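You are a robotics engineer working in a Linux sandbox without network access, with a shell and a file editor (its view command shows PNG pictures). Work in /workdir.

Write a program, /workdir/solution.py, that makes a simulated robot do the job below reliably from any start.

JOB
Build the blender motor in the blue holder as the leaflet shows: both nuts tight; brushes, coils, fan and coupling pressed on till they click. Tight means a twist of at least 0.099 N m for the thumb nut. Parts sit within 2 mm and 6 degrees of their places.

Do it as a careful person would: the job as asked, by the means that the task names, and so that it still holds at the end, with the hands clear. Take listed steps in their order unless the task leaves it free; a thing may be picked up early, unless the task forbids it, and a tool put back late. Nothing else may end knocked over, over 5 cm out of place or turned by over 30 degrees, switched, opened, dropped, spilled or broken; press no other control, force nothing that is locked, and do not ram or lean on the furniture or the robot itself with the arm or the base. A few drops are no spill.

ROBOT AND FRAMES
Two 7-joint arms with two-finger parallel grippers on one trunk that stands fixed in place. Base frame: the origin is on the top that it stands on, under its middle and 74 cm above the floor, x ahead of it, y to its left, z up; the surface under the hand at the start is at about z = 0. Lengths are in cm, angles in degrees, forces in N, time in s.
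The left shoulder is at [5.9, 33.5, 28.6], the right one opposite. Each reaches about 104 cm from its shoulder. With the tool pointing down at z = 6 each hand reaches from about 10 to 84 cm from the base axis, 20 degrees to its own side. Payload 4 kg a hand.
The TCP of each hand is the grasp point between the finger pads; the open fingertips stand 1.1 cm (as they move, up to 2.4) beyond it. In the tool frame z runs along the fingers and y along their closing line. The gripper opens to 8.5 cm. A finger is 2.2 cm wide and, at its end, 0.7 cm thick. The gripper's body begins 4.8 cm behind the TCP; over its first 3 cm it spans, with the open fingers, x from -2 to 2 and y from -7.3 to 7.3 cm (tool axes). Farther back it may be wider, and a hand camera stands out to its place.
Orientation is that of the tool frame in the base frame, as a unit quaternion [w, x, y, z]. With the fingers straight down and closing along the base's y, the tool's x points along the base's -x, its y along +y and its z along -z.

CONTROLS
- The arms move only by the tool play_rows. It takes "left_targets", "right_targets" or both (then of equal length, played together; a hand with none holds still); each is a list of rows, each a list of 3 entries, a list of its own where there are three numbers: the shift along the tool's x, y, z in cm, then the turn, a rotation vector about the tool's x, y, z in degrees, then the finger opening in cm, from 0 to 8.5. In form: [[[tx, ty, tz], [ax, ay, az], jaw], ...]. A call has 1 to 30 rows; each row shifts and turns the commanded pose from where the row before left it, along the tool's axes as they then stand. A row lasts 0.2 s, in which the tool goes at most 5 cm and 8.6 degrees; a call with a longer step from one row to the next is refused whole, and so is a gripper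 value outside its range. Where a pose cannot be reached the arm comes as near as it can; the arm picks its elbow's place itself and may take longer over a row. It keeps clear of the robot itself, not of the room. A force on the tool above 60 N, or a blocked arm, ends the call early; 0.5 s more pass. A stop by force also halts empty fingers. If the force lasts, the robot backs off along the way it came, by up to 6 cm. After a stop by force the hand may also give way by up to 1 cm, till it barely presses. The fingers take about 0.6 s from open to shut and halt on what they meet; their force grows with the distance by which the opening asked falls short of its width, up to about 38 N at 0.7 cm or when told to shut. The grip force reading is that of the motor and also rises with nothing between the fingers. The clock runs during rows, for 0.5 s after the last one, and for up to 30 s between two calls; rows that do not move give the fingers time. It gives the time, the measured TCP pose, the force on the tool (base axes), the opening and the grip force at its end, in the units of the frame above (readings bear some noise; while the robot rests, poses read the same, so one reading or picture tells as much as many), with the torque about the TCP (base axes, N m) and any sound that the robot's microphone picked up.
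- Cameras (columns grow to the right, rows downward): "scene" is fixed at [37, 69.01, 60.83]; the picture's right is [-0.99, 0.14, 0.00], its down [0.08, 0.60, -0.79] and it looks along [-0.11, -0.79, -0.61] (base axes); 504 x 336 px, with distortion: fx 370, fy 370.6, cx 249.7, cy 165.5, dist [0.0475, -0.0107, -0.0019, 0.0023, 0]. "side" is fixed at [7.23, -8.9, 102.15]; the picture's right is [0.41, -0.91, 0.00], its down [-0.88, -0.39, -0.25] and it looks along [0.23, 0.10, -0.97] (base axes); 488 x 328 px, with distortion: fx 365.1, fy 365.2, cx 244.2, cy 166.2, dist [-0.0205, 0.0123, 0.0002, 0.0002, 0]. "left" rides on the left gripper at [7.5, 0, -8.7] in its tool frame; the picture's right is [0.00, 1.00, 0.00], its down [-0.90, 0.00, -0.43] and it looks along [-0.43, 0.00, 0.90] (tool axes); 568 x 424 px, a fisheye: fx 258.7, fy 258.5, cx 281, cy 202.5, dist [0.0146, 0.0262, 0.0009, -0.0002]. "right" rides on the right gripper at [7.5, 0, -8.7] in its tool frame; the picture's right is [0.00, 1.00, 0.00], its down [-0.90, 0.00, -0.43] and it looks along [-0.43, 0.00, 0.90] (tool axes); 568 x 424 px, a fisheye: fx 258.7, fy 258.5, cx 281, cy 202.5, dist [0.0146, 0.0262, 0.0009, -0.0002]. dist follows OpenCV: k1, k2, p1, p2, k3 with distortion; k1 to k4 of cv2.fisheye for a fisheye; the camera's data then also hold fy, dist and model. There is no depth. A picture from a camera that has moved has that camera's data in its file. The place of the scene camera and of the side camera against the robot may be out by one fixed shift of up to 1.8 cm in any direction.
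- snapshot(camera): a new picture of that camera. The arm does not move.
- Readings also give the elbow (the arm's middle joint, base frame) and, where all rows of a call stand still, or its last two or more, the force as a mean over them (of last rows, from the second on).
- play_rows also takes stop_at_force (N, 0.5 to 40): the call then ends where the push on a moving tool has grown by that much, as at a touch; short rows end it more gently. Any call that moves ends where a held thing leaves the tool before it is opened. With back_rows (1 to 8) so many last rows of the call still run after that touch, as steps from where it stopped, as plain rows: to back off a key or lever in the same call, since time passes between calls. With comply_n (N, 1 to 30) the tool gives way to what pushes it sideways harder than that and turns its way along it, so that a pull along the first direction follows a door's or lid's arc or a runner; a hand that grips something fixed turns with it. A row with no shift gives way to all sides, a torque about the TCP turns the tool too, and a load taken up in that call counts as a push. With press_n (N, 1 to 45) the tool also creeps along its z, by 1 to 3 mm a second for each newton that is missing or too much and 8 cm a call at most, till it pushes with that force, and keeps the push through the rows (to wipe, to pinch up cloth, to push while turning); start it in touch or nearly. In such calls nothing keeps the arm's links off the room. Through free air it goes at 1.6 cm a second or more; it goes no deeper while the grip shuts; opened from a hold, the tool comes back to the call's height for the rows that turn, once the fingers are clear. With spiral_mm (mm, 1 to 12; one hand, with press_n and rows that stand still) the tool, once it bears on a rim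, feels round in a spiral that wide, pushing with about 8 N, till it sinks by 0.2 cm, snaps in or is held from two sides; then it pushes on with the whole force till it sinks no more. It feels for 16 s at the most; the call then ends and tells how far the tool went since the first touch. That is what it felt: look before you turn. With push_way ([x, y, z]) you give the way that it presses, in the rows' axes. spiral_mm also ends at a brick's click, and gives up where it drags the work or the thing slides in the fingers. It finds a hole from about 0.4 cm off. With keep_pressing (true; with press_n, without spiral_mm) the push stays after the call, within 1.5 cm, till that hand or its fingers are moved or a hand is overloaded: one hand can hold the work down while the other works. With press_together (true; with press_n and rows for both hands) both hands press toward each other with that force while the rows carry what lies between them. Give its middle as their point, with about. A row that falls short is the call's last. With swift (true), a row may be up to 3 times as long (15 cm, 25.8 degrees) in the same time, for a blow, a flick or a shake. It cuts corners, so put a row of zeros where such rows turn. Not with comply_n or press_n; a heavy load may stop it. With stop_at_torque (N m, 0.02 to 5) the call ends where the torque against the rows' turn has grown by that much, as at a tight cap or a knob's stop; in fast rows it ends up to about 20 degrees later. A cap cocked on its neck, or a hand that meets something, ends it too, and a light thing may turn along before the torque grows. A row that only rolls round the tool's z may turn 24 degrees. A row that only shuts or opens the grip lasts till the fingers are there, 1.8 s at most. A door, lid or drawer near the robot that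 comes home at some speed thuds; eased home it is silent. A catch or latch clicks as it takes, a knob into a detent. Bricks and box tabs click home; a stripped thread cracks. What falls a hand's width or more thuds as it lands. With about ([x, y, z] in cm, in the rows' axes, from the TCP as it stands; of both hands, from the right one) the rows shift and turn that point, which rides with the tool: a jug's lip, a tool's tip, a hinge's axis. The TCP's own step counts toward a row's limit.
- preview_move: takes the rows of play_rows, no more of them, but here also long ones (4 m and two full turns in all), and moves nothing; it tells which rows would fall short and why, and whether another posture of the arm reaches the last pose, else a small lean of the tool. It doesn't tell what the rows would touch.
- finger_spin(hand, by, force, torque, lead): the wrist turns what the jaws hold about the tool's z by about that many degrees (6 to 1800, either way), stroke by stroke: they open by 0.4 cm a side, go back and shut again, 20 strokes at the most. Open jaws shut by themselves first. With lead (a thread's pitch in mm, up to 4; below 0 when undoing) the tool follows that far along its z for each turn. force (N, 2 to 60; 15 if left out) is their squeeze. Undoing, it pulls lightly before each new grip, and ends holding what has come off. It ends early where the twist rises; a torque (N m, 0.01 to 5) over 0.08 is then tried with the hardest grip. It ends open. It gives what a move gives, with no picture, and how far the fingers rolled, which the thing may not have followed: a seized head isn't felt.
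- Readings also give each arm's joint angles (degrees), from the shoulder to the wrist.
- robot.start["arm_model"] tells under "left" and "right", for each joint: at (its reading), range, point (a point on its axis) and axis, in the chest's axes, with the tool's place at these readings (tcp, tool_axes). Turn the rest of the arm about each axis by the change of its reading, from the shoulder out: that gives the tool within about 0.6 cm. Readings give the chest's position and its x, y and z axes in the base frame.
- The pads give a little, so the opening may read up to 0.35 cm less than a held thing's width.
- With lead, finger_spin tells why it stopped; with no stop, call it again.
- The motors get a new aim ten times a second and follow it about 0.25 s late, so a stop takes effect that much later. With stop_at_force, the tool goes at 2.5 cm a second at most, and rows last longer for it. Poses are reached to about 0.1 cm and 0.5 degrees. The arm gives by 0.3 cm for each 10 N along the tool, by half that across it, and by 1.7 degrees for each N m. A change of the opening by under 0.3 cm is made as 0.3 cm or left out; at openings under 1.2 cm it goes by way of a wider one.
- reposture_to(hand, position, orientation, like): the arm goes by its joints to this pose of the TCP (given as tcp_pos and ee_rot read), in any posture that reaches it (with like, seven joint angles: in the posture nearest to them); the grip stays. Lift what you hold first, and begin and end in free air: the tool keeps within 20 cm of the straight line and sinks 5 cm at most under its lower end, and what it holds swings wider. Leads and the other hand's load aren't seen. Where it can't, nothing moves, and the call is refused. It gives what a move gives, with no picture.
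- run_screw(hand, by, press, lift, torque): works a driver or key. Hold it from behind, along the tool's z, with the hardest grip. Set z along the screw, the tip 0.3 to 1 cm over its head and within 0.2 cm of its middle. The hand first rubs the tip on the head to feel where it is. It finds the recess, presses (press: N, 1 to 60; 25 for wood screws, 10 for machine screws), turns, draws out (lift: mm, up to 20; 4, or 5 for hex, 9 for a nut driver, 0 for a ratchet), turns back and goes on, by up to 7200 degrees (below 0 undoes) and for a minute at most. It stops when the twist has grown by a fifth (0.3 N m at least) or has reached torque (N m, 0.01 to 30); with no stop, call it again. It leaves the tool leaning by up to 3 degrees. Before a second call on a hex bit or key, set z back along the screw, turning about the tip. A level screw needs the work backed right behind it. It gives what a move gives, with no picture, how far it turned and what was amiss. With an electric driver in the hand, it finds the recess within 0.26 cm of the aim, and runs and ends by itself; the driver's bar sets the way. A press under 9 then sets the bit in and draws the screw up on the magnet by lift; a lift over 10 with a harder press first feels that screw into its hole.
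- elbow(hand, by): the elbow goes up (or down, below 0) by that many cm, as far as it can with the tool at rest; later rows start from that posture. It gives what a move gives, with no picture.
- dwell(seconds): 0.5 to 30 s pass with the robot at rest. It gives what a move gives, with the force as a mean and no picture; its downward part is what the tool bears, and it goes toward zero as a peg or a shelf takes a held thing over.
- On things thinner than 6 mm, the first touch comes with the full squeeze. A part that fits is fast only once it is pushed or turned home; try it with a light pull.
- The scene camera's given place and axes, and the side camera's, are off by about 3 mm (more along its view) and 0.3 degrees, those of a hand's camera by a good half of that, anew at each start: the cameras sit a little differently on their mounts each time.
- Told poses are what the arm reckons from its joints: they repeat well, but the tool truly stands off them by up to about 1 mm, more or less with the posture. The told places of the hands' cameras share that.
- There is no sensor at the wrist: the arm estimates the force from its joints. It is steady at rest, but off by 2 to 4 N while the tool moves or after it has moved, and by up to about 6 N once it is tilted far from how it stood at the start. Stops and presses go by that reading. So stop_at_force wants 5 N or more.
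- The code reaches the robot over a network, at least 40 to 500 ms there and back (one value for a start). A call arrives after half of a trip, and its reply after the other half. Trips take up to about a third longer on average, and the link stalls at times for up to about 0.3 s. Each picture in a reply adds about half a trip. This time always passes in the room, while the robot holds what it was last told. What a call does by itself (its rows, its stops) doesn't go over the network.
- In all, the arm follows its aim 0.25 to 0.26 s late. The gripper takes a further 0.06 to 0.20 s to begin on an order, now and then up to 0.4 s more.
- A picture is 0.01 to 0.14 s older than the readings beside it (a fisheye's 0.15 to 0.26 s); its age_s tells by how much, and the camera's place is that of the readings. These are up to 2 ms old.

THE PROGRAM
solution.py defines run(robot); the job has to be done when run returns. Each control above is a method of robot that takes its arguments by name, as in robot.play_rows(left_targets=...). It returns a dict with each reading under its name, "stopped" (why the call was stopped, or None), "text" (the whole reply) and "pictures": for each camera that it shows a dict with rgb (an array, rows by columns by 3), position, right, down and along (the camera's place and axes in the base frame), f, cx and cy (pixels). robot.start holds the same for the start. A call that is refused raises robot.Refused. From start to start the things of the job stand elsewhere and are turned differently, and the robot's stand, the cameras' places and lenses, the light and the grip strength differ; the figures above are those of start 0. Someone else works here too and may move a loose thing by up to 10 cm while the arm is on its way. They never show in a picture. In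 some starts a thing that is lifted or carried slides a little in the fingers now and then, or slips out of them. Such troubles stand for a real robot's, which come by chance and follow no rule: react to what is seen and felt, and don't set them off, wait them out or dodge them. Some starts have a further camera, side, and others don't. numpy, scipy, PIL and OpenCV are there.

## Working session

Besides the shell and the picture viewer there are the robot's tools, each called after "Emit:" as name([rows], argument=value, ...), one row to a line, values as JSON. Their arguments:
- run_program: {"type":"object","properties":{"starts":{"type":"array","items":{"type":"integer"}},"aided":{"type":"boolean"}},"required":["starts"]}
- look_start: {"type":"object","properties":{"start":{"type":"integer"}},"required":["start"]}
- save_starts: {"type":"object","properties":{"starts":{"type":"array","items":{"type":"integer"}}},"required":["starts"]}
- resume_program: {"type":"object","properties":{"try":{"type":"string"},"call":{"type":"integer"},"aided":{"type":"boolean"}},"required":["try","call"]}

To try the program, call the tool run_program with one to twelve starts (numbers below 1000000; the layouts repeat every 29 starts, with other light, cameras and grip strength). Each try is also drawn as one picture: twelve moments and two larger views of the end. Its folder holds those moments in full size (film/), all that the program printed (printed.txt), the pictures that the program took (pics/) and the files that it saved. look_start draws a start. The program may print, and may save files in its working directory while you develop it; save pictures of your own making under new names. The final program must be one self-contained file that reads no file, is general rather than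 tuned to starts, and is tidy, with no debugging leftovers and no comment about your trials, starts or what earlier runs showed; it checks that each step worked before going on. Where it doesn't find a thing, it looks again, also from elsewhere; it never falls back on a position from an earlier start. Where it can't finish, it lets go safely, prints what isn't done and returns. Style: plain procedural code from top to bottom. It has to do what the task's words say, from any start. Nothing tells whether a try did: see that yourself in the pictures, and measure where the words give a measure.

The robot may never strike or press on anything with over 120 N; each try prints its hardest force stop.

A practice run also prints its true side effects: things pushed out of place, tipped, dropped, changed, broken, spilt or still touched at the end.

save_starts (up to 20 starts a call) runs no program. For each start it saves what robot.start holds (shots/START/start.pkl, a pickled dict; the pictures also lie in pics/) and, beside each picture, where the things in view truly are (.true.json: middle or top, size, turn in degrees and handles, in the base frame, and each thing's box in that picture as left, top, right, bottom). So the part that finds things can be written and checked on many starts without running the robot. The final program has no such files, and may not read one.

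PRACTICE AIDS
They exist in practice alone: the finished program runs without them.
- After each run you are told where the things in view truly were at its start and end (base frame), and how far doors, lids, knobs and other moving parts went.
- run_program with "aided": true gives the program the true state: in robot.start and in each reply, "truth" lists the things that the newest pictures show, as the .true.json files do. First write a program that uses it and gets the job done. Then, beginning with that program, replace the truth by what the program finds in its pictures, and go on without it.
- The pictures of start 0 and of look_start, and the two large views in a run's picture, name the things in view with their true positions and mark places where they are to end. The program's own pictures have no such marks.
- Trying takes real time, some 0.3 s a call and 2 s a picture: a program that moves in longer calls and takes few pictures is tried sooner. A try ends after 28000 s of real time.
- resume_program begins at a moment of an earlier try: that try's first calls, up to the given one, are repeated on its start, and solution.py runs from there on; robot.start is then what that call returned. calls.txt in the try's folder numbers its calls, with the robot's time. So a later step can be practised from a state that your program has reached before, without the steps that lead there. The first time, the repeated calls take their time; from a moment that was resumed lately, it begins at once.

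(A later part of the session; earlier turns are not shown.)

```bash
cd /workdir/dev; cat m4_fit.py m5_arm.py
```

```text
# ---------------------------------------------------------------- fitting a shape's edges to pictures

GAMMA = 2.2


def middle(thing):
    return apply(thing['pose'], thing['shape']['middle'])


def hidden(points, eye, things):
    """Which points lie behind one of the things, seen from eye."""
    result = np.zeros(len(points), bool)
    ways, lengths = unit(eye - points), np.linalg.norm(eye - points, axis=1)
    for thing in things:
        if thing.get('kind') == 'backdrop':
            continue
        shape, offset, to_local = thing['shape'], middle(thing) - points, inverse(thing['pose'])
        along = np.maximum((offset * ways).sum(1), 0)
        index = np.flatnonzero(~result & (np.linalg.norm(offset - along[:, None] * ways, axis=1) < shape['reach']))
        gone, end = np.maximum(along - shape['reach'], 0.06), np.minimum(along + shape['reach'], lengths - 3)
        while len(index):
            room = gap(shape, apply(to_local, points[index] + gone[index, None] * ways[index]))
            result[index] = room < -0.012
            gone[index] += np.maximum(room, np.minimum(0.06 + 0.15 * gone[index], 0.25))
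            index = index[~result[index] & (gone[index] < end[index])]
    return result


def in_picture(view, points):
    pixels = project(view, points)
    height, width = view['image'].shape[:2]
    inside = (pixels > 4).all(-1) & (pixels < [width - 5, height - 5]).all(-1)
    return inside & (np.linalg.norm(pixels - view['centre'], axis=-1) < 1.05 * view['focal'][0])


def visible_edges(shape, pose, view, others):
    """The shape's edge points that the view shows."""
    eye = view['pose'][:3, 3]
    edges = shape['edges']
    facing = (unit(apply(inverse(pose), eye) - edges[:, :3]) * edges[:, 6:9]).sum(1)
    edges = edges[np.abs(facing) <= edges[:, 9]]
    points = apply(pose, edges[:, :3])
    keep = in_picture(view, points) & (np.abs((unit(eye - points) * (edges[:, 3:6] @ pose[:3, :3].T)).sum(1)) < 0.95)
    keep[keep] = ~hidden(points[keep], eye, [{'shape': shape, 'pose': pose}] + others + view['hand'])
    return edges[keep]


def edge_profiles(view, points, tangents, reach):
    """Pixels and normals of edge points, and how steeply the picture changes across them, every half pixel."""
    pixels = project(view, points)
    along = unit(project(view, points + 0.02 * tangents) - pixels)
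    across = along[:, ::-1] * [1, -1]
    offsets = np.arange(-reach - 1, reach + 1.01, 0.5)[:, None, None] * across[:, None, None]
    lines = pixels[:, None, None] + offsets + np.array([[-0.8], [0], [0.8]]) * along[:, None, None]
    light = (np.maximum(sample(view['image'], lines), 0) ** GAMMA).mean(2)
    steepness = np.linalg.norm(light[:, 2:] - light[:, :-2], axis=-1)
    return pixels, across, steepness / (GAMMA * (light.mean((1, 2))[:, None] + 0.01) ** (1 - 1 / GAMMA))


def nearest_steps(profiles):
    """For each profile the offset in pixels of its likeliest step, and how clear that is."""
    before, here, after = profiles[:, :-2], profiles[:, 1:-1], profiles[:, 2:]
    offsets = (np.arange(here.shape[1]) - here.shape[1] // 2) / 2
    merit = np.where((here >= before) & (here > after), np.sqrt(here) * np.exp(-(offsets / offsets[-1]) ** 2), 0)
    pick = np.arange(len(profiles)), merit.argmax(1)
    bend = np.minimum(before[pick] - 2 * here[pick] + after[pick], -1e-6)
    offsets = offsets[pick[1]] + np.clip(0.25 * (before[pick] - after[pick]) / bend, -0.25, 0.25)
    return offsets, (merit[pick] > 0) * here[pick] ** 2 / (here[pick] ** 2 + 0.025 ** 2)


def best_trial(slopes, profiles, slack):
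    """Of many small moves, the one that puts most edge points on steps."""
    stride, centre = len(slopes) // 500 + 1, profiles.shape[1] // 2
    slopes, profiles = slopes[::stride], profiles[::stride]
    peaks = np.pad((profiles / (maximum_filter1d(profiles, 7) + 0.025)) ** 2, ((0, 0), (1, 1)))
    random, step = np.random.default_rng(0), np.zeros((1, 6))
    for spread in (1.3, 0.5, 0.2):
        trials = np.concatenate([step, np.repeat(step, 1500 // len(step), 0) + spread * slack * random.normal(size=(1500, 6))])
        columns = np.clip(np.rint(2 * trials @ slopes.T).astype(int) + centre + 1, 0, 2 * centre + 2)
        scores = peaks[np.arange(len(peaks)), columns].mean(1) - 0.004 * ((trials / slack) ** 2).sum(1)
        step = trials[np.argsort(-scores)[:10]]
    return step[0]


def fit(shape, pose, views, slack, others=(), reach=8, axes=np.eye(3)):
    """Moves the shape till its edges lie on those in the views. Returns the pose and the share of edges that match.

    slack tells how far it is expected to be off, along the given axes and then round them; reach is the same in pixels.
    """
    slack = np.concatenate([slack[:3], np.radians(slack[3:])]) + 1e-5
    pivot, start, total = apply(pose, shape['middle']), pose, np.zeros(6)
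    for stage, reach in enumerate((reach, 2, 1.5, 1.5)):
        if stage < 2:
            seen = [(view, visible_edges(shape, pose, view, list(others))) for view in views]
            seen = [(view, edges) for view, edges in seen if len(edges) > 8]
            if not seen:
                return start, 0.0
        slopes, profiles = [], []
        for view, edges in seen:
            points = apply(pose, edges[:, :3])
            pixels, across, profile = edge_profiles(view, points, edges[:, 3:6] @ pose[:3, :3].T, reach)
            gradient = np.stack([((project(view, points + 1e-3 * axis) - pixels) * across).sum(1) for axis in axes.T], 1) * 1e3
            slopes.append(np.hstack([gradient, np.cross((points - pivot) @ axes, gradient)]))
            profiles.append(profile)
        slopes, profiles = np.concatenate(slopes), np.concatenate(profiles)
        if stage == 0:
            step = best_trial(slopes, profiles, slack)
        else:
            (offsets, clear), step = nearest_steps(profiles), np.zeros(6)
            for scale in reach * np.array([0.6, 0.4, 0.3, 0.3]):
                weighted = slopes.T * clear / (1 + ((offsets - slopes @ step) / scale) ** 2) ** 2
                step = np.linalg.solve(weighted @ slopes + np.diag(slack ** -2), weighted @ offsets - total / slack ** 2)
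        total += step
        pose = frame(pivot + axes @ total[:3]) @ turn(axes @ total[3:], np.degrees(1)) @ frame(-pivot) @ start
    return pose, np.mean(clear * np.exp(-((offsets - slopes @ step) / 0.8) ** 2))


# ---------------------------------------------------------------- the arms' geometry

HANDS = ('left', 'right')
OTHER = {'left': 'right', 'right': 'left'}
SIDE = {'left': 1, 'right': -1}
SIGNS = {'left': np.array([-1, 1, 1, 1, 1, 1, 1]), 'right': np.array([1, 1, -1, 1, -1, 1, -1])}
LOWEST, HIGHEST = np.array([-175, 2, -175, 2, -175, 2, -175]), np.array([175, 126, 175, 145, 175, 117, 175])
UPPER_ARM, FOREARM, HAND = 42.08, 31.44, 30.95
SWIVELS = np.arange(-65, 66, 10)
READY = np.array([0, 15, 0, 55, 0, 100, 0])         # the hand high over the bench
PARKED = np.array([-75, 15, 0, 55, 0, 100, 0])      # the same, turned aside
DOWN = turn(Y, 180)

# What the program knows: the robot, its last reading, the things on the bench, and for each hand the pose and
# opening last asked for, its camera's correction and what it holds.
world = {}


class Trouble(Exception):
    """Something did not work, but may at another try."""


class Stuck(Exception):
    """The job cannot go on."""


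def shoulder(hand):
    return np.array([6, 33 * SIDE[hand], 28.58])


def euler_zyz(axes):
    return np.degrees([np.arctan2(axes[:, 1, 2], axes[:, 0, 2]), np.arccos(np.clip(axes[:, 2, 2], -1, 1)),
                       np.arctan2(axes[:, 2, 1], -axes[:, 2, 0])]).T


def postures(hand, pose):
    """Joint angles that reach the pose, one set for each swivel of the elbow. The shoulder and the wrist always bend the same way."""
    to_wrist = pose[:3, 3] - HAND * pose[:3, 2] - shoulder(hand)
    span, line = np.linalg.norm(to_wrist), unit(to_wrist)
    if not 25.3 < span < 72.6:
        return None
    up, swivels = unit(Z - line[2] * line), np.radians(SWIVELS)[:, None]
    along = (span ** 2 + UPPER_ARM ** 2 - FOREARM ** 2) / (2 * span)
    elbows = along * line + np.sqrt(UPPER_ARM ** 2 - along ** 2) * (np.cos(swivels) * up + np.sin(swivels) * np.cross(line, up))
    upper, fore = unit(elbows), unit(to_wrist - elbows)
    hinge = unit(np.cross(upper, fore))
    first = euler_zyz(np.stack([np.cross(hinge, upper), hinge, upper], 2))
    last = euler_zyz(np.stack([np.cross(hinge, fore), hinge, fore], 1) @ pose[:3, :3] * [-1, -1, 1])
    return np.column_stack([first, np.degrees(np.arccos((upper * fore).sum(1))), last]) * SIGNS[hand]


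def best_posture(hand, poses):
    """The strain of the easiest posture that passes through all the poses, and its joint angles at each; or infinity and None."""
    options = [postures(hand, pose) for pose in poses]
    if any(option is None for option in options):
        return np.inf, None
    options = np.array(options)
    margin = np.minimum(options - LOWEST, HIGHEST - options)
    strain = ((np.maximum(30 - margin, 0) / 20) ** 2).sum(2) + ((options[..., [0, 2, 4, 6]] / [170, 170, 140, 300]) ** 2).sum(2)
    strain = strain.max(0) + (SWIVELS / 50) ** 2
    strain[(margin.min((0, 2)) < 3) | (np.abs(np.diff(options, axis=0)) > 60).any((0, 2))] = np.inf
    return strain.min(), options[:, strain.argmin()] if strain.min() < np.inf else None


def arm_at(hand, joints):
    """The elbow, the wrist and the tool's pose at these joint angles."""
    joints = joints * SIGNS[hand]
    upper = Rotation.from_euler('ZYZ', joints[:3], degrees=True).as_matrix()
    fore = upper @ turn(Y, joints[3])[:3, :3]
    axes = fore @ Rotation.from_euler('ZYZ', joints[4:], degrees=True).as_matrix() * [-1, -1, 1]
    elbow = shoulder(hand) + UPPER_ARM * upper[:, 2]
    wrist = elbow + FOREARM * fore[:, 2]
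    return elbow, wrist, frame(wrist + HAND * axes[:, 2], axes)


# ---------------------------------------------------------------- keeping clear

def new_thing(kind, pose):
    return {'kind': kind, 'shape': SHAPES[kind], 'pose': pose}


def hand_at(pose, opening):
    return {'shape': gripper(round(opening, 1)), 'pose': pose @ GRIPPER_AXES}


def standing(*but):
    """The things that are not in a hand."""
    left_out = list(but) + list(world['held'].values())
    return [thing for thing in world['things'] if not any(thing is other for other in left_out)]


def loose(*but):
    """The parts that are neither in a hand nor in the motor."""
    return [thing for thing in standing(*but) if thing['kind'] in GRIPS and 'place' not in thing]


def forget(part):
    """Notes that a part is no longer where it was."""
    log('forget', part['kind'], middle(part))  #dbg
    world['things'] = [thing for thing in world['things'] if thing is not part]
    world['lost'].append(part)
    world['inspected'] = [spot for spot in world['inspected'] if np.linalg.norm(spot - middle(part)) > 3]


def lowest(body):
    return (body['shape']['skin'] @ body['pose'][2, :3]).min() + body['pose'][2, 3]


def separation(one, other):
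    return gap(other['shape'], apply(inverse(other['pose']) @ one['pose'], one['shape']['skin'])).min()


def clearance(body, things, enough=1.5):
    """How far a body is from the bench and the things, as far as that is under enough."""
    least = min(enough, lowest(body))
    for thing in things:
        if gap(body['shape'], apply(inverse(body['pose']), middle(thing))) < thing['shape']['reach'] + least:
            for one, other in ((body, thing), (thing, body)):
                points = apply(inverse(other['pose']) @ one['pose'], one['shape']['skin'])
                points = points[(np.abs(points - other['shape']['middle']) < other['shape']['half'] + max(least, 0)).all(1)]
                least = gap(other['shape'], points).min(initial=least)
        if least < -0.3:
            break
    return least


def arm_clearance(hand, joints):
    """How far the arm is from the bench, from what stands on it and from the other arm, once that is parked."""
    elbow, wrist, pose = arm_at(hand, joints)
    upper = np.linspace(shoulder(hand), elbow, 12)[2:] - 1.5 * Z
    points = np.concatenate([upper, np.linspace(elbow, wrist, 8), np.linspace(wrist, apply(pose, -18 * Z), 4)])
    gaps = [gap(thing['shape'], apply(inverse(thing['pose']), points[len(upper) * (thing['kind'] == 'trunk'):])).min()
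            for thing in standing() if thing['kind'] in BULKY]
    other = np.linspace(shoulder(OTHER[hand]), arm_at(OTHER[hand], PARKED)[0], 12)
    return min(gaps + [points[:, 2].min() - 3, np.linalg.norm(points[:, None] - other, axis=2).min() - 6]) - 5


def carried_clearance(hand, pose, enough):
    """The clearance of the hand and its load at a pose."""
    least, load = clearance(hand_at(pose, opening(hand)), standing(), enough), world['held'][hand]
    return least if load is None else clearance({'shape': load['shape'], 'pose': pose @ load['in hand']}, standing(), least)


# ---------------------------------------------------------------- moving

def tool(hand):
    reading = world['reading']
    return frame(reading[hand + '_tcp_pos'], Rotation.from_quat(np.roll(reading[hand + '_ee_rot'], -1)).as_matrix())


def opening(hand):
    return min(max(world['reading'][hand + '_gripper_width'], 0.0), 8.5)


def act(control, **arguments):
    """Calls one of the robot's controls, and keeps track of what the hands hold."""
    reply = world['reading'] = getattr(world['robot'], control)(**arguments)
    log_act(control, arguments, reply)  #dbg
    world['clicks'] += sum(str(reply.get('heard')).count(sound) for sound in ('snap', 'click'))
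    for hand, load in world['held'].items():
        if load is not None:
            load['pose'] = tool(hand) @ load['in hand']
            if opening(hand) < load['width'] - 0.55:
                world['held'][hand], world['aim'][hand] = None, tool(hand)
                forget(load)
                set_jaw(hand, load['wide'])
                raise Trouble('the %s slipped out' % load['kind'])
    return reply


def play(hand, steps, **options):
    """Plays rows of shift and turn with the opening last asked for."""
    rows = [[list(map(float, move)), list(map(float, spin)), float(world['jaw'][hand])] for move, spin in steps]
    return act('play_rows', **{hand + '_targets': rows}, **options)


def still(count):
    return [((0, 0, 0), (0, 0, 0))] * count


def set_jaw(hand, width):
    world['jaw'][hand] = min(width, 8.5)
    play(hand, still(2))


def glide(hand, goal, step=2.5, **options):
    """Moves the tool to goal in a straight line. Returns whether it got there without a stop."""
    start, touching = world['aim'][hand], 'leant' in world['reading']['text']
    way, spin = goal[:3, 3] - start[:3, 3], rotation_between(start, goal)
    count = int(max(np.linalg.norm(way) / step, np.linalg.norm(spin) / 7)) + 1
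    steps = [(way @ (start @ turn(spin, k / count))[:3, :3] / count, spin / count) for k in range(count)] + still(1)
    stopped = any(play(hand, steps[first:first + 30], **options)['stopped'] for first in range(0, len(steps), 30))
    arrived = not stopped and distance(tool(hand), goal) < 0.5 and np.linalg.norm(rotation_between(tool(hand), goal)) < 3
    world['aim'][hand] = goal if arrived else tool(hand)
    if 'leant' in world['reading']['text'] and not touching:
        glide(hand, start)
        raise Trouble('the %s arm touched something' % hand)
    return arrived


def swing(hand, joints, goal):
    """Takes the arm straight to the joint angles of a goal, in stages. Returns whether it got there."""
    start = np.array(world['reading'][hand + '_joint angles'])
    stages = np.linspace(start, joints, int(np.abs(joints - start).max() / 50) + 2)[1:]
    for like, pose in zip(stages, [arm_at(hand, stage)[2] for stage in stages[:-1]] + [goal]):
        quaternion = np.roll(Rotation.from_matrix(pose[:3, :3]).as_quat(), 1)
        try:
            reply = act('reposture_to', hand=hand, position=pose[:3, 3].tolist(), orientation=quaternion.tolist(), like=like.tolist())
        except world['robot'].Refused as refusal:
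            log('refused', refusal, start, like, joints)  #dbg
            return False
        astray = reply['stopped'] or distance(tool(hand), pose) > 0.5
        world['aim'][hand] = tool(hand) if astray else pose
        if astray:
            return False
    return True


def raised(hand, pose, height, way=Z):
    """The pose lifted along a way to a height, and drawn toward the middle of the arm's range if it is out of reach there."""
    lifted = frame(way / way[2] * max(height - pose[2, 3], 0)) @ pose
    outward = (lifted[:3, 3] - HAND * lifted[:3, 2] - shoulder(hand)) * [1, 1, 0]
    inward = unit(outward) * (1 if np.linalg.norm(outward) < 35 else -1)
    options = [frame(inward * amount) @ lifted for amount in range(0, 30, 2)]
    return min(options, key=lambda option: min(best_posture(hand, [option])[0], 99) + 0.3 * distance(option, lifted))


def line_is_clear(hand, start, goal, margin, at_first):
    """Whether the hand and its load keep a margin along a line. It may grow to that from a smaller one."""
    way, count = goal[:3, 3] - start[:3, 3], int(distance(start, goal) / 0.7)
    return all(carried_clearance(hand, frame(way * k / count) @ start, margin + 0.1) > min(margin, at_first + 0.04 * k) for k in range(1, count + 1))


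def way_up(hand, pose, height):
    """A pose at a height to which the hand has a clear, straight way from this pose, or None."""
    for at_first in (0.2, carried_clearance(hand, pose, 0.3) - 0.2):
        for way in (Z, Z - 2 * pose[:3, 2], Z + 0.6 * X, Z + 0.6 * Y, Z - 0.6 * Y, Z - 0.6 * X):
            lifted = raised(hand, pose, height, way)
            if line_is_clear(hand, pose, lifted, 0.2, at_first):
                return lifted
    return None


def draw_back(hand, way, least):
    """Moves the tool along a way, by least or more, till the hand and its load are well clear of everything."""
    poses = [frame(way * length) @ world['aim'][hand] for length in np.arange(least, 14)]
    goal, at_first = poses[0], clearance(hand_at(world['aim'][hand], opening(hand)), standing(), 0)
    for pose in poses:
        if clearance(hand_at(pose, opening(hand)), standing()) < at_first - 0.2:
            break
        if carried_clearance(hand, pose, 0.7) > 0.6:
            goal = pose
            break
    if not glide(hand, goal, 1.5):
        log('draw_back short', (goal - tool(hand))[:3, 3])  #dbg
        glide(hand, goal, 1.5)


def swing_is_clear(hand, start, goal):
    """Whether the arm can go straight from one set of joint angles to another with room to spare."""
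    return all(arm_clearance(hand, joints) > 1 and carried_clearance(hand, arm_at(hand, joints)[2], 2.5) > 2
               for joints in np.linspace(start, goal, int(np.abs(goal - start).max() / 4) + 3))


def cross_bench(hand, poses):
    """Takes the tool over everything to the first pose, in a posture that also suits the others."""
    for height in (0, 9, 14, 20, 28, 36, 44, 52):
        here, there = way_up(hand, world['aim'][hand], height), way_up(hand, poses[0], height)
        if here is None or there is None:
            continue
        now, nearby = np.array(world['reading'][hand + '_joint angles']), postures(hand, here)
        if nearby is not None and height:
            now = nearby[np.abs(nearby - now).max(1).argmin()]
        strain, joints = best_posture(hand, [there] + poses)
        if joints is None:
            strain, joints = best_posture(hand, [there])
        if joints is not None and swing_is_clear(hand, now, joints[0]):
            if distance(here, world['aim'][hand]) > 0.1:
                glide(hand, here, 4.0)
            if swing(hand, joints[0], there) and (distance(there, poses[0]) < 0.1 or glide(hand, poses[0], 4.0)):
                return
    raise Trouble('the %s hand found no way' % hand)


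def parked(hand):
    return distance(tool(hand), arm_at(hand, PARKED)[2]) < 3


def park(hand):
    if not parked(hand):
        cross_bench(hand, [arm_at(hand, READY)[2]])
        swing(hand, PARKED, arm_at(hand, PARKED)[2])


def travel(hand, poses):
    """Gets the other arm out of the way and takes this one's tool to the first pose."""
    world['errand'] = hand, poses[-1]
    park(OTHER[hand])
    if parked(hand):
        swing(hand, READY, arm_at(hand, READY)[2])
    cross_bench(hand, poses)


# ---------------------------------------------------------------- looking

def look(hand):
    """A view from the hand's camera."""
    reply = world['robot'].snapshot(camera=hand)
    LAST_TRUTH[0] = reply.get('truth', [])  #dbg
    picture = reply['pictures'][hand]
    view = {'image': picture['rgb'].astype(np.float32) / 255, 'pose': tool(hand) @ world['mount'][hand],
            'focal': np.array([picture['f'], picture['fy']]), 'centre': np.array([picture['cx'], picture['cy']]),
            'dist': picture['dist'], 'tool': tool(hand), 'opening': opening(hand), 'hand': [hand_at(tool(hand), opening(hand))]}
    view['unblocked'] = unblocked(view, [thing for thing in standing() if thing['kind'] == 'leaflet'])
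    log_view(hand, view)  #dbg
    return view


def calibrate(hand, views):
    """Finds from the finger pads in its pictures how far the camera sits off its told place, and puts the views right."""
    offsets = []
    for view in views:
        told, bare = view['tool'] @ inverse(GRIPPER_AXES), {**view, 'hand': []}
        trials = [fit(pads(view['opening']), frame(depth * view['pose'][:3, 2]) @ told, [bare], [0.14] * 3 + [0] * 3, reach=12) for depth in (-0.3, 0, 0.3)]
        seen, quality = max(trials, key=lambda trial: trial[1])
        offsets.append((told - seen)[:3, 3] @ view['tool'][:3, :3])
        log('calibrate', hand, offsets[-1], quality)  #dbg
    world['mount'][hand] = frame(np.median(offsets, 0)) @ world['mount'][hand]
    for view in views:
        view['pose'] = view['tool'] @ world['mount'][hand]
```

```bash
cd /workdir/dev; cat m6_find.py
```

```text
# ---------------------------------------------------------------- finding things by their colours

# For each material the mean and the spread of: log brightness, red over green, blue over green.
COLOURS = np.array([
    [0, 0, 0, 9, 9, 9], [-1.6, 0, 0.03, 0.42, 0.1, 0.08], [-0.8, 0.18, -0.38, 0.45, 0.17, 0.13], [-0.95, 0.5, -0.3, 0.4, 0.2, 0.13],
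    [-0.65, 0.5, 0.02, 0.4, 0.25, 0.05], [-0.8, 0.62, -0.18, 0.33, 0.22, 0.12], [-0.95, 0.38, -0.13, 0.25, 0.12, 0.05],
    [-1.0, 0.02, -0.04, 0.35, 0.08, 0.07], [-0.45, -0.01, 0.01, 0.35, 0.06, 0.04], [-0.15, 0, 0, 0.24, 0.035, 0.035],
    [-0.2, 0.02, -0.06, 0.27, 0.035, 0.035], [-0.65, -0.19, 0.25, 0.2, 0.05, 0.06], [-0.5, -0.47, 0.25, 0.24, 0.08, 0.06],
    [-0.72, -0.28, -0.17, 0.27, 0.07, 0.05]], np.float32)
MAT_COLOUR = np.float32([0.39, 0.55, 0.455])
BENCH = np.array([[-6, -62], [106, 62]])      # the part of the bench that is searched


def mat_colour(view):
    """The colour of the green mat in a view, which tells its exposure and its colour cast."""
    pixels = np.stack(np.meshgrid(np.arange(20, 548, 6), np.arange(4, 270, 6)), -1).reshape(-1, 2)
    eye, ways, colours = view['pose'][:3, 3], rays(view, pixels), sample(view['image'], pixels)
    spots = eye + ways * eye[2] / np.maximum(-ways[:, 2:], 1e-3)
    green = (colours[:, 1] > 1.15 * colours[:, 0]) & (colours[:, 1] > 1.03 * colours[:, 2]) & (colours[:, 1] > 0.15)
    middle_of_bench = (np.abs(spots[:, :2] - [50, 0]) < [50, 30]).all(1)
    usable = green & middle_of_bench if (green & middle_of_bench).sum() > 40 else green
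    return np.median(colours[usable], 0) if usable.any() else MAT_COLOUR


def suitability(view):
    """How well each pixel suits each material, from 0 to 1 for the likeliest."""
    if 'suitability' not in view:
        red, green, blue = np.moveaxis(view['image'] * (MAT_COLOUR / mat_colour(view)), 2, 0)
        grey = (red + green + blue) / 3
        traits = np.stack([np.log(grey + 0.03), (red - green) / (grey + 0.1), (blue - green) / (grey + 0.1)], -1)
        odds = np.stack([(1 + (((traits - row[:3]) / row[3:]) ** 2).sum(-1) / 6) ** -2.25 / row[3:].prod() ** 0.5 for row in COLOURS])
        view['suitability'] = odds / odds.max(0)
    return view['suitability']


def cover(view, things, materials=range(14)):
    """The pixels that the things' prisms of these materials cover, with a small margin."""
    mask = np.zeros(view['image'].shape[:2], np.uint8)
    for thing in things:
        for prism, rim in zip(thing['shape']['solids'], thing['shape']['rims']):
            pixels = project(view, apply(thing['pose'], rim))
            pixels = pixels[np.linalg.norm(pixels - view['centre'], axis=1) < 1.35 * view['focal'][0]]
            if prism[8] in materials and len(pixels):
                cv2.fillConvexPoly(mask, cv2.convexHull(np.rint(pixels).astype(np.int32)), 1)
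    return cv2.dilate(mask, np.ones((3, 3), np.uint8)) > 0


def unblocked(view, things=()):
    """1 for the pixels that show neither the hand, nor these things, nor the picture's dark corners."""
    rows, columns = np.indices(view['image'].shape[:2])
    mask = (np.hypot(columns - view['centre'][0], rows - view['centre'][1]) < 1.05 * view['focal'][0]) & ~cover(view, view['hand'] + list(things))
    mask[[0, 1, -2, -1]] = False
    return mask.astype(np.float32)


def bench_grid(cell, height):
    xs, ys = (np.arange(low, high, cell, dtype=np.float32) for low, high in BENCH.T)
    return np.stack(np.meshgrid(xs, ys, [height], indexing='ij'), -1)[:, :, 0]


def mean_over_views(views, maps, points):
    """The mean of the maps' values at points. A map holds a weight in its last channel; nearer views count more."""
    total = 0
    for view, values in zip(views, maps):
        seen = sample(values, project(view, points))
        weight = np.maximum(seen[..., -1:], 0) * np.minimum(45 ** 2 / ((points - view['pose'][:3, 3]) ** 2).sum(-1, keepdims=True), 1.5)
        total = total + np.concatenate([seen[..., :-1] * weight, weight], -1)
    return total[..., :-1] / (total[..., -1:] + 0.3)


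def pattern(kind, lean):
    """What a fixture with its contents shows from above: groups of points, each with a height, a material and a weight."""
    random, groups = np.random.default_rng(0), []
    pieces = [(kind, lean, 1.0)] + [(name, shift(*place), 0.4 / len(CONTENTS[kind]) ** 0.5) for name, *place in CONTENTS[kind]]
    for name, pose, weight in pieces:
        tops = SHAPES[name]['faces'][SHAPES[name]['faces'][:, 5] > 0.5]
        tops = tops[random.permutation(len(tops))[:int(120 * weight)]]
        groups += [(point, material, weight / len(tops)) for point, material in zip(apply(pose, tops[:, :3]), tops[:, 6].astype(int))]
    half = SHAPES[kind]['half'] + 1.0
    border = apply(lean, outline(box(half[0], half[1], 0, 0, MAT)[0], half[0] / 8)[0])
    return groups + [(point, MAT, 1 / len(border)) for point in border]


def find_fixture(kind, views):
    """The place on the bench where a fixture matches the views best, and how well its edges fit there."""
    cell, margin, lean = 0.6, 50, LEANING if kind == 'leaflet' else np.eye(4)
    points, layers = pattern(kind, lean), {}
    keys = [(round(point[2]) if point[2] < 3 else 3 * round(point[2] / 3), material) for point, material, _ in points]
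    for material in {material for _, material in keys}:
        maps = [np.dstack([suitability(view)[material], view['unblocked']]) for view in views]
        for key in {key for key in keys if key[1] == material}:
            layers[key] = np.pad(mean_over_views(views, maps, bench_grid(cell, key[0]))[..., 0].astype(np.float32), margin)
    grid, best = bench_grid(cell, 0), (-1, None)
    for yaw in range(0, 360, 4):
        score, steps = 0, np.rint(apply(turn(Z, yaw), [point for point, _, _ in points]) / cell).astype(int) + margin
        for (i, j, _), key, (_, _, weight) in zip(steps, keys, points):
            score += weight * layers[key][i:i + grid.shape[0], j:j + grid.shape[1]]
        if score.max() > best[0]:
            best = score.max(), frame(grid.reshape(-1, 3)[score.argmax()]) @ turn(Z, yaw)
    pose, quality = fit(SHAPES[kind], best[1] @ lean, views, [0.4, 0.4, 0, 0, 0, 2], world['things'])
    log('fixture', kind, best[0], best[1][:2, 3], heading(best[1][:3, 0]), '->', (pose @ inverse(lean))[:3, 3], heading(pose[:3, 0]), 'q', quality)  #dbg
    return pose, quality


def evidence(view, things):
    """For each material, by how much it explains each pixel better than the mat and the things do: from -1 to 1."""
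    covers = np.array([cover(view, things, [material]) for material in range(len(COLOURS))])
    covers[MAT] = ~minimum_filter(covers.any(0), 9)
    values = suitability(view) - (suitability(view) * covers).max(0)
    # On the white tray a pale part has no colour of its own, and shows only by its edges.
    bare = cover(view, [new_thing('tray floor', world['white tray']['pose'])]) & ~maximum_filter(covers[DARK:WHITE].any(0), 3)
    grey = cv2.GaussianBlur(view['image'].mean(2), (0, 0), 0.8)
    detail = (maximum_filter(grey, 5) - minimum_filter(grey, 5)) / (maximum_filter(grey, 5) + 0.05)
    values[STEEL, bare] = values[WHITE, bare] = np.clip(8 * detail[bare] - 0.5, -0.5, 1)
    return values * view['unblocked']


def likely_spots(kind, views):
    """The spots where the views show something of this kind's colours that no known thing explains, the clearest first."""
    cell, things = 0.3, standing()
    materials = np.unique(SHAPES[kind]['solids'][:, 8]).astype(int)
    maps = [np.dstack([evidence(view, things)[materials].max(0), view['unblocked']]) for view in views]
    grids = np.array([bench_grid(cell, height) for height in (0.6, 1.2, 1.9)])
    relief = np.zeros(grids.shape[1:3], np.float32)
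    for part in [thing for thing in things if thing['kind'] in BROAD]:
        points = apply(part['pose'], part['shape']['faces'][:, :3])
        cells = np.clip((points[:, :2] - BENCH[0]) / cell + 0.5, 0, np.array(relief.shape) - 1).astype(int)
        np.maximum.at(relief, tuple(cells.T), points[:, 2])
    grids[..., 2] += relief
    size = max(0.3, 0.3 * SHAPES[kind]['reach']) / cell
    layers = [mean_over_views(views, maps, grid)[..., 0] for grid in grids]
    scores = np.array([cv2.GaussianBlur(layer, (0, 0), size) - cv2.GaussianBlur(layer, (0, 0), 4 * size) for layer in layers])
    peaks = (scores == maximum_filter(scores, (5, 7, 7))) & (scores > 0.3)
    spots, scores = grids[peaks], scores[peaks]
    free = np.all([gap(thing['shape'], apply(inverse(thing['pose']), spots)) > 0.3 for thing in things if thing['kind'] in BULKY], 0)
    return [spots[index] for index in np.argsort(-scores) if free[index]]


@lru_cache(None)
def facets(kind):
    """Some points on a part's faces, their materials, directions all round, and how much each point shows toward each of these."""
    shape, random = SHAPES[kind], np.random.default_rng(0)
    rows = shape['faces'][random.permutation(len(shape['faces']))[:240]]
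    height, yaw = np.linspace(-0.99, 0.99, 100), 2.4 * np.arange(100)
    ways = np.column_stack([np.sqrt(1 - height ** 2) * np.cos(yaw), np.sqrt(1 - height ** 2) * np.sin(yaw), height])
    shown = np.array([np.maximum(rows[:, 3:6] @ way, 0) * ~hidden(rows[:, :3], 50 * way, [new_thing(kind, np.eye(4))]) for way in ways])
    return rows[:, :3].astype(np.float32), rows[:, 6].astype(int), ways, shown / shown.sum(1).mean()


def colour_match(kind, poses, views, maps, things=()):
    """How well the views' evidence speaks for a part at each of the poses, where the things don't hide it: from about -1 to 1."""
    (points, materials, ways, shown), total = facets(kind), 0
    spread = points @ poses[:, :3, :3].transpose(0, 2, 1) + poses[:, None, :3, 3]
    for view, values in zip(views, maps):
        eye = view['pose'][:3, 3]
        weights = shown[(((eye - spread.mean(1))[:, None] @ poses[:, :3, :3])[:, 0] @ ways.T).argmax(1)]
        if things:
            weights = weights * ~hidden(spread.reshape(-1, 3), eye, things).reshape(weights.shape)
        pixels = np.clip(np.rint(project(view, spread)), 0, np.array(values.shape[:0:-1]) - 1).astype(int)
        total += (values[materials, pixels[..., 1], pixels[..., 0]] * weights).sum(1)
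    return total / len(views)


def floor_height(spot, things):
    """The height of what a part at this spot would rest on."""
    column = spot * [1, 1, 0] + np.arange(0.01, spot[2] + 0.5, 0.02)[:, None] * Z
    filled = np.min([gap(thing['shape'], apply(inverse(thing['pose']), column)) for thing in things], 0) < 0
    return column[filled, 2].max(initial=-0.01) + 0.01


def laid_down(kind, attitude):
    """The pose in an attitude at which a part rests on the mat with its middle over the origin."""
    return frame(-apply(attitude, SHAPES[kind]['middle']) * [1, 1, 0] - Z * lowest(new_thing(kind, attitude))) @ attitude


def best_match(kind, attitude, spot, views, maps, resting):
    """The pose near a spot at which a part's colours match best: resting in this attitude, or free and only about in it."""
    shape, random, floor = SHAPES[kind], np.random.default_rng(0), floor_height(spot, standing())
    centres = spot + 0.3 * shape['reach'] * random.normal(size=(900, 3))
    turns = Rotation.from_rotvec(random.uniform(-np.pi, np.pi, (900, 1)) * Z)
    for spread in (1, 0.7, 0.5, 0.35, 0.25, 0.15):
        poses = np.tile(np.eye(4), (len(centres), 1, 1))
        poses[:, :3, :3] = turns.as_matrix() @ attitude[:3, :3]
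        poses[:, :3, 3] = centres - poses[:, :3, :3] @ shape['middle']
        if resting:
            poses[:, 2, 3] = floor - lowest(new_thing(kind, attitude))
        scores = colour_match(kind, poses, views, maps) + 0.25 * turns.apply(Z)[:, 2]
        parents = np.repeat(np.argsort(-scores)[:15], 20)
        noise = spread * random.normal(size=(300, 6)) * (np.arange(300) % 20 > 0)[:, None] * [1, 1, 1, not resting, not resting, 1]
        centres, turns = centres[parents] + 0.15 * shape['reach'] * noise[:, :3], Rotation.from_rotvec(0.3 * noise[:, 3:]) * turns[parents]
    return poses[scores.argmax()]


def outline_match(kind, attitude, spot, views, radius):
    """The pose within a radius of a spot, resting in this attitude, at which the views show most of a part's upper edges."""
    cell, edges, up = 0.1, SHAPES[kind]['edges'], attitude[2, :3]
    edges = edges[(np.abs(edges[:, 6:9] @ up) <= edges[:, 9]) & ~hidden(edges[:, :3], 50 * up, [new_thing(kind, np.eye(4))])]
    resting = shift(z=floor_height(spot, standing())) @ laid_down(kind, attitude)
    level, margin, count = apply(resting, edges[:, :3])[:, 2].mean(), 60, int(radius / cell)
    steps = cell * np.arange(-count - margin, count + margin + 1)
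    grid = np.stack(np.meshgrid(spot[0] + steps, spot[1] + steps, [level], indexing='ij'), -1)[:, :, 0]
    fields, best = [], (-np.inf, None)
    for view in views:
        slope_x, slope_y = np.gradient(cv2.GaussianBlur(sample(view['image'].mean(2), project(view, grid)), (0, 0), 0.8))
        weight = sample(view['unblocked'], project(view, grid)) / (slope_x ** 2 + slope_y ** 2 + 0.012 ** 2)
        fields.append(np.dstack([slope_y ** 2 - slope_x ** 2, -2 * slope_x * slope_y]) * weight[..., None])
    for yaw in range(0, 360, 4):
        pose, score = turn(Z, yaw) @ resting, 0
        points, tangents = apply(pose, edges[:, :3]) - level * Z, edges[:, 3:6] @ pose[:3, :3].T
        for view, field in zip(views, fields):
            ray, stencil = view['pose'][:3, 3] - [spot[0], spot[1], level], np.zeros((2 * margin + 1, 2 * margin + 1, 2), np.float32)
            cells = np.clip(np.rint((points - points[:, 2:] * ray / ray[2]) / cell), -margin, margin).astype(int) + margin
            x, y, _ = unit(tangents - tangents[:, 2:] * ray / ray[2]).T
            np.add.at(stencil, (cells[:, 0], cells[:, 1]), np.column_stack([x ** 2 - y ** 2, 2 * x * y]))
            score += cv2.matchTemplate(field, stencil, cv2.TM_CCORR)
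        if score.max() > best[0]:
            best = score.max(), shift(*spot[:2] + cell * (np.array(np.unravel_index(score.argmax(), score.shape)) - count)) @ pose
    log('outline', kind, up, best[0] / len(edges) / len(views), best[1][:3, 3], heading(best[1][:3, 0]))  #dbg
    return best[1]


def at_rest(kind, pose, things):
    """The pose made level, and set on the floor, if it nearly is. A round part that does not stand is rolled till its y axis is level."""
    centre = frame(apply(pose, SHAPES[kind]['middle']))
    if kind in EITHER_WAY_UP and pose[2, 2] < 0:
        pose = centre @ turn(pose[:3, 0], 180) @ inverse(centre) @ pose
    up = pose[2, :3]
    if kind not in TWO_FOLD and abs(up[2]) < 0.97:
        pose = pose @ turn(Z, heading(up))
    nearest = pose[:3, np.abs(pose[2, :3]).argmax()] * np.sign(pose[2, np.abs(pose[2, :3]).argmax()])
    if angle(nearest, Z) > min(11.5, 17 / SHAPES[kind]['reach']):
        return pose
    pose = centre @ turn(unit(np.cross(nearest, Z)), angle(nearest, Z)) @ inverse(centre) @ pose
    drop = lowest(new_thing(kind, pose)) - floor_height(centre[:3, 3], things)
    return shift(z=-drop) @ pose if abs(drop) < 0.15 else pose


def over_goal(part):
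    """Whether a part was last seen over the place to which it was being taken."""
    return part is not None and 'goal' in part and np.linalg.norm((part['goal'] - part['pose'])[:2, 3]) < 1.5


def candidates(kinds, spot, views, maps, guess):
    """Rough poses of parts near a spot, each after its kind and before the slack for fitting it and a bonus for being likely."""
    for height in (-0.5, 0, 0.5, 1) if over_goal(guess) else ():
        yield guess['kind'], shift(z=height) @ guess['goal'], [0.12, 0.12, 0.2, 2, 2, 3], 0.12
    for kind in kinds:
        for attitude in ATTITUDES[kind]:
            if kind in ('plate', 'bridge'):
                roughly = apply(outline_match(kind, attitude, spot, views, 2.5), SHAPES[kind]['middle'])
                pose = outline_match(kind, attitude, np.append(roughly[:2], spot[2]), views, 0.6)
            else:
                pose = best_match(kind, attitude, spot, views, maps, True)
            yield kind, pose, [0.15, 0.15, 0.05, 0, 0, 6], 0
            yield kind, best_match(kind, attitude, spot, views, maps, False), [0.1] * 3 + [4] * 3, -0.05


def mistaken(part, views):
    """Whether a pose that looks much like a part's own matches the views clearly better. If so, the part is given that pose."""
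    centre = frame(part['shape']['middle'])
    fits = [fit(part['shape'], part['pose'] @ centre @ spin @ inverse(centre), views, [0.05, 0.05, 0.05, 0, 0, 5], standing(part), 4)
            for spin in [np.eye(4)] + LOOK_ALIKES.get(part['kind'], [])]
    pose, quality = max(fits, key=lambda option: option[1])
    if len(fits) > 1: log('alike', part['kind'], fits[0][1], max(q for _, q in fits[1:]))  #dbg
    if quality > fits[0][1] + 0.04:
        part['pose'] = at_rest(part['kind'], pose, standing(part))
    return quality > fits[0][1] + 0.04


def recognise(kinds, spot, views, guess=None):
    """The part of one of these kinds that close views show at a spot, or None. A part that is guessed to be there is tried too."""
    things, best, part = standing(), 0.5, None
    if guess is not None:
        pose, quality = fit(guess['shape'], guess['pose'], views, usual_slack(guess), things)
        log('   ? guess', guess['kind'], quality)  #dbg
        if quality > SEEN:
            best, part = quality + 0.2, {**guess, 'pose': pose}
            part['dbg'] = 9, quality, best  #dbg
    maps = [evidence(view, things) for view in views]
    for view, values in zip(views, maps):
        eye, pixels = view['pose'][:3, 3], np.argwhere(view['unblocked'].T)
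        pixels = pixels[np.linalg.norm(pixels - project(view, spot), axis=1) < 45]
        ways = rays(view, pixels)
        behind = hidden(eye + ways * (eye[2] - spot[2]) / np.maximum(-ways[:, 2:], 0.1), eye, things)
        values[:, pixels[behind, 1], pixels[behind, 0]] = 0
    for kind, pose, slack, bonus in candidates(kinds, spot, views, maps, guess):
        pose, _ = fit(SHAPES[kind], pose, views, slack, things, 6)
        pose, quality = fit(SHAPES[kind], at_rest(kind, pose, things), views, [0.05, 0.05, 0, 0, 0, 2], things, 3)
        match = colour_match(kind, pose[None], views, maps, things)[0]
        score = 0.5 * min(match, 0.6) + quality - 0.5 * abs(clearance(new_thing(kind, pose), things)) + bonus
        log('   ?', kind, bonus, np.round(pose[2, :3], 2), apply(pose, SHAPES[kind]['middle']), 'match', match, 'q', quality, score)  #dbg
        if score > best and match > 0 and quality > SEEN:
            best, part = score, new_thing(kind, pose)
            part['dbg'] = match, quality, score  #dbg
    if part is not None:
        mistaken(part, views)
        if guess is not None and part['kind'] == guess['kind'] and distance(part['pose'], guess['pose']) < 0.4:
            return {**guess, **part}
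    return part
```

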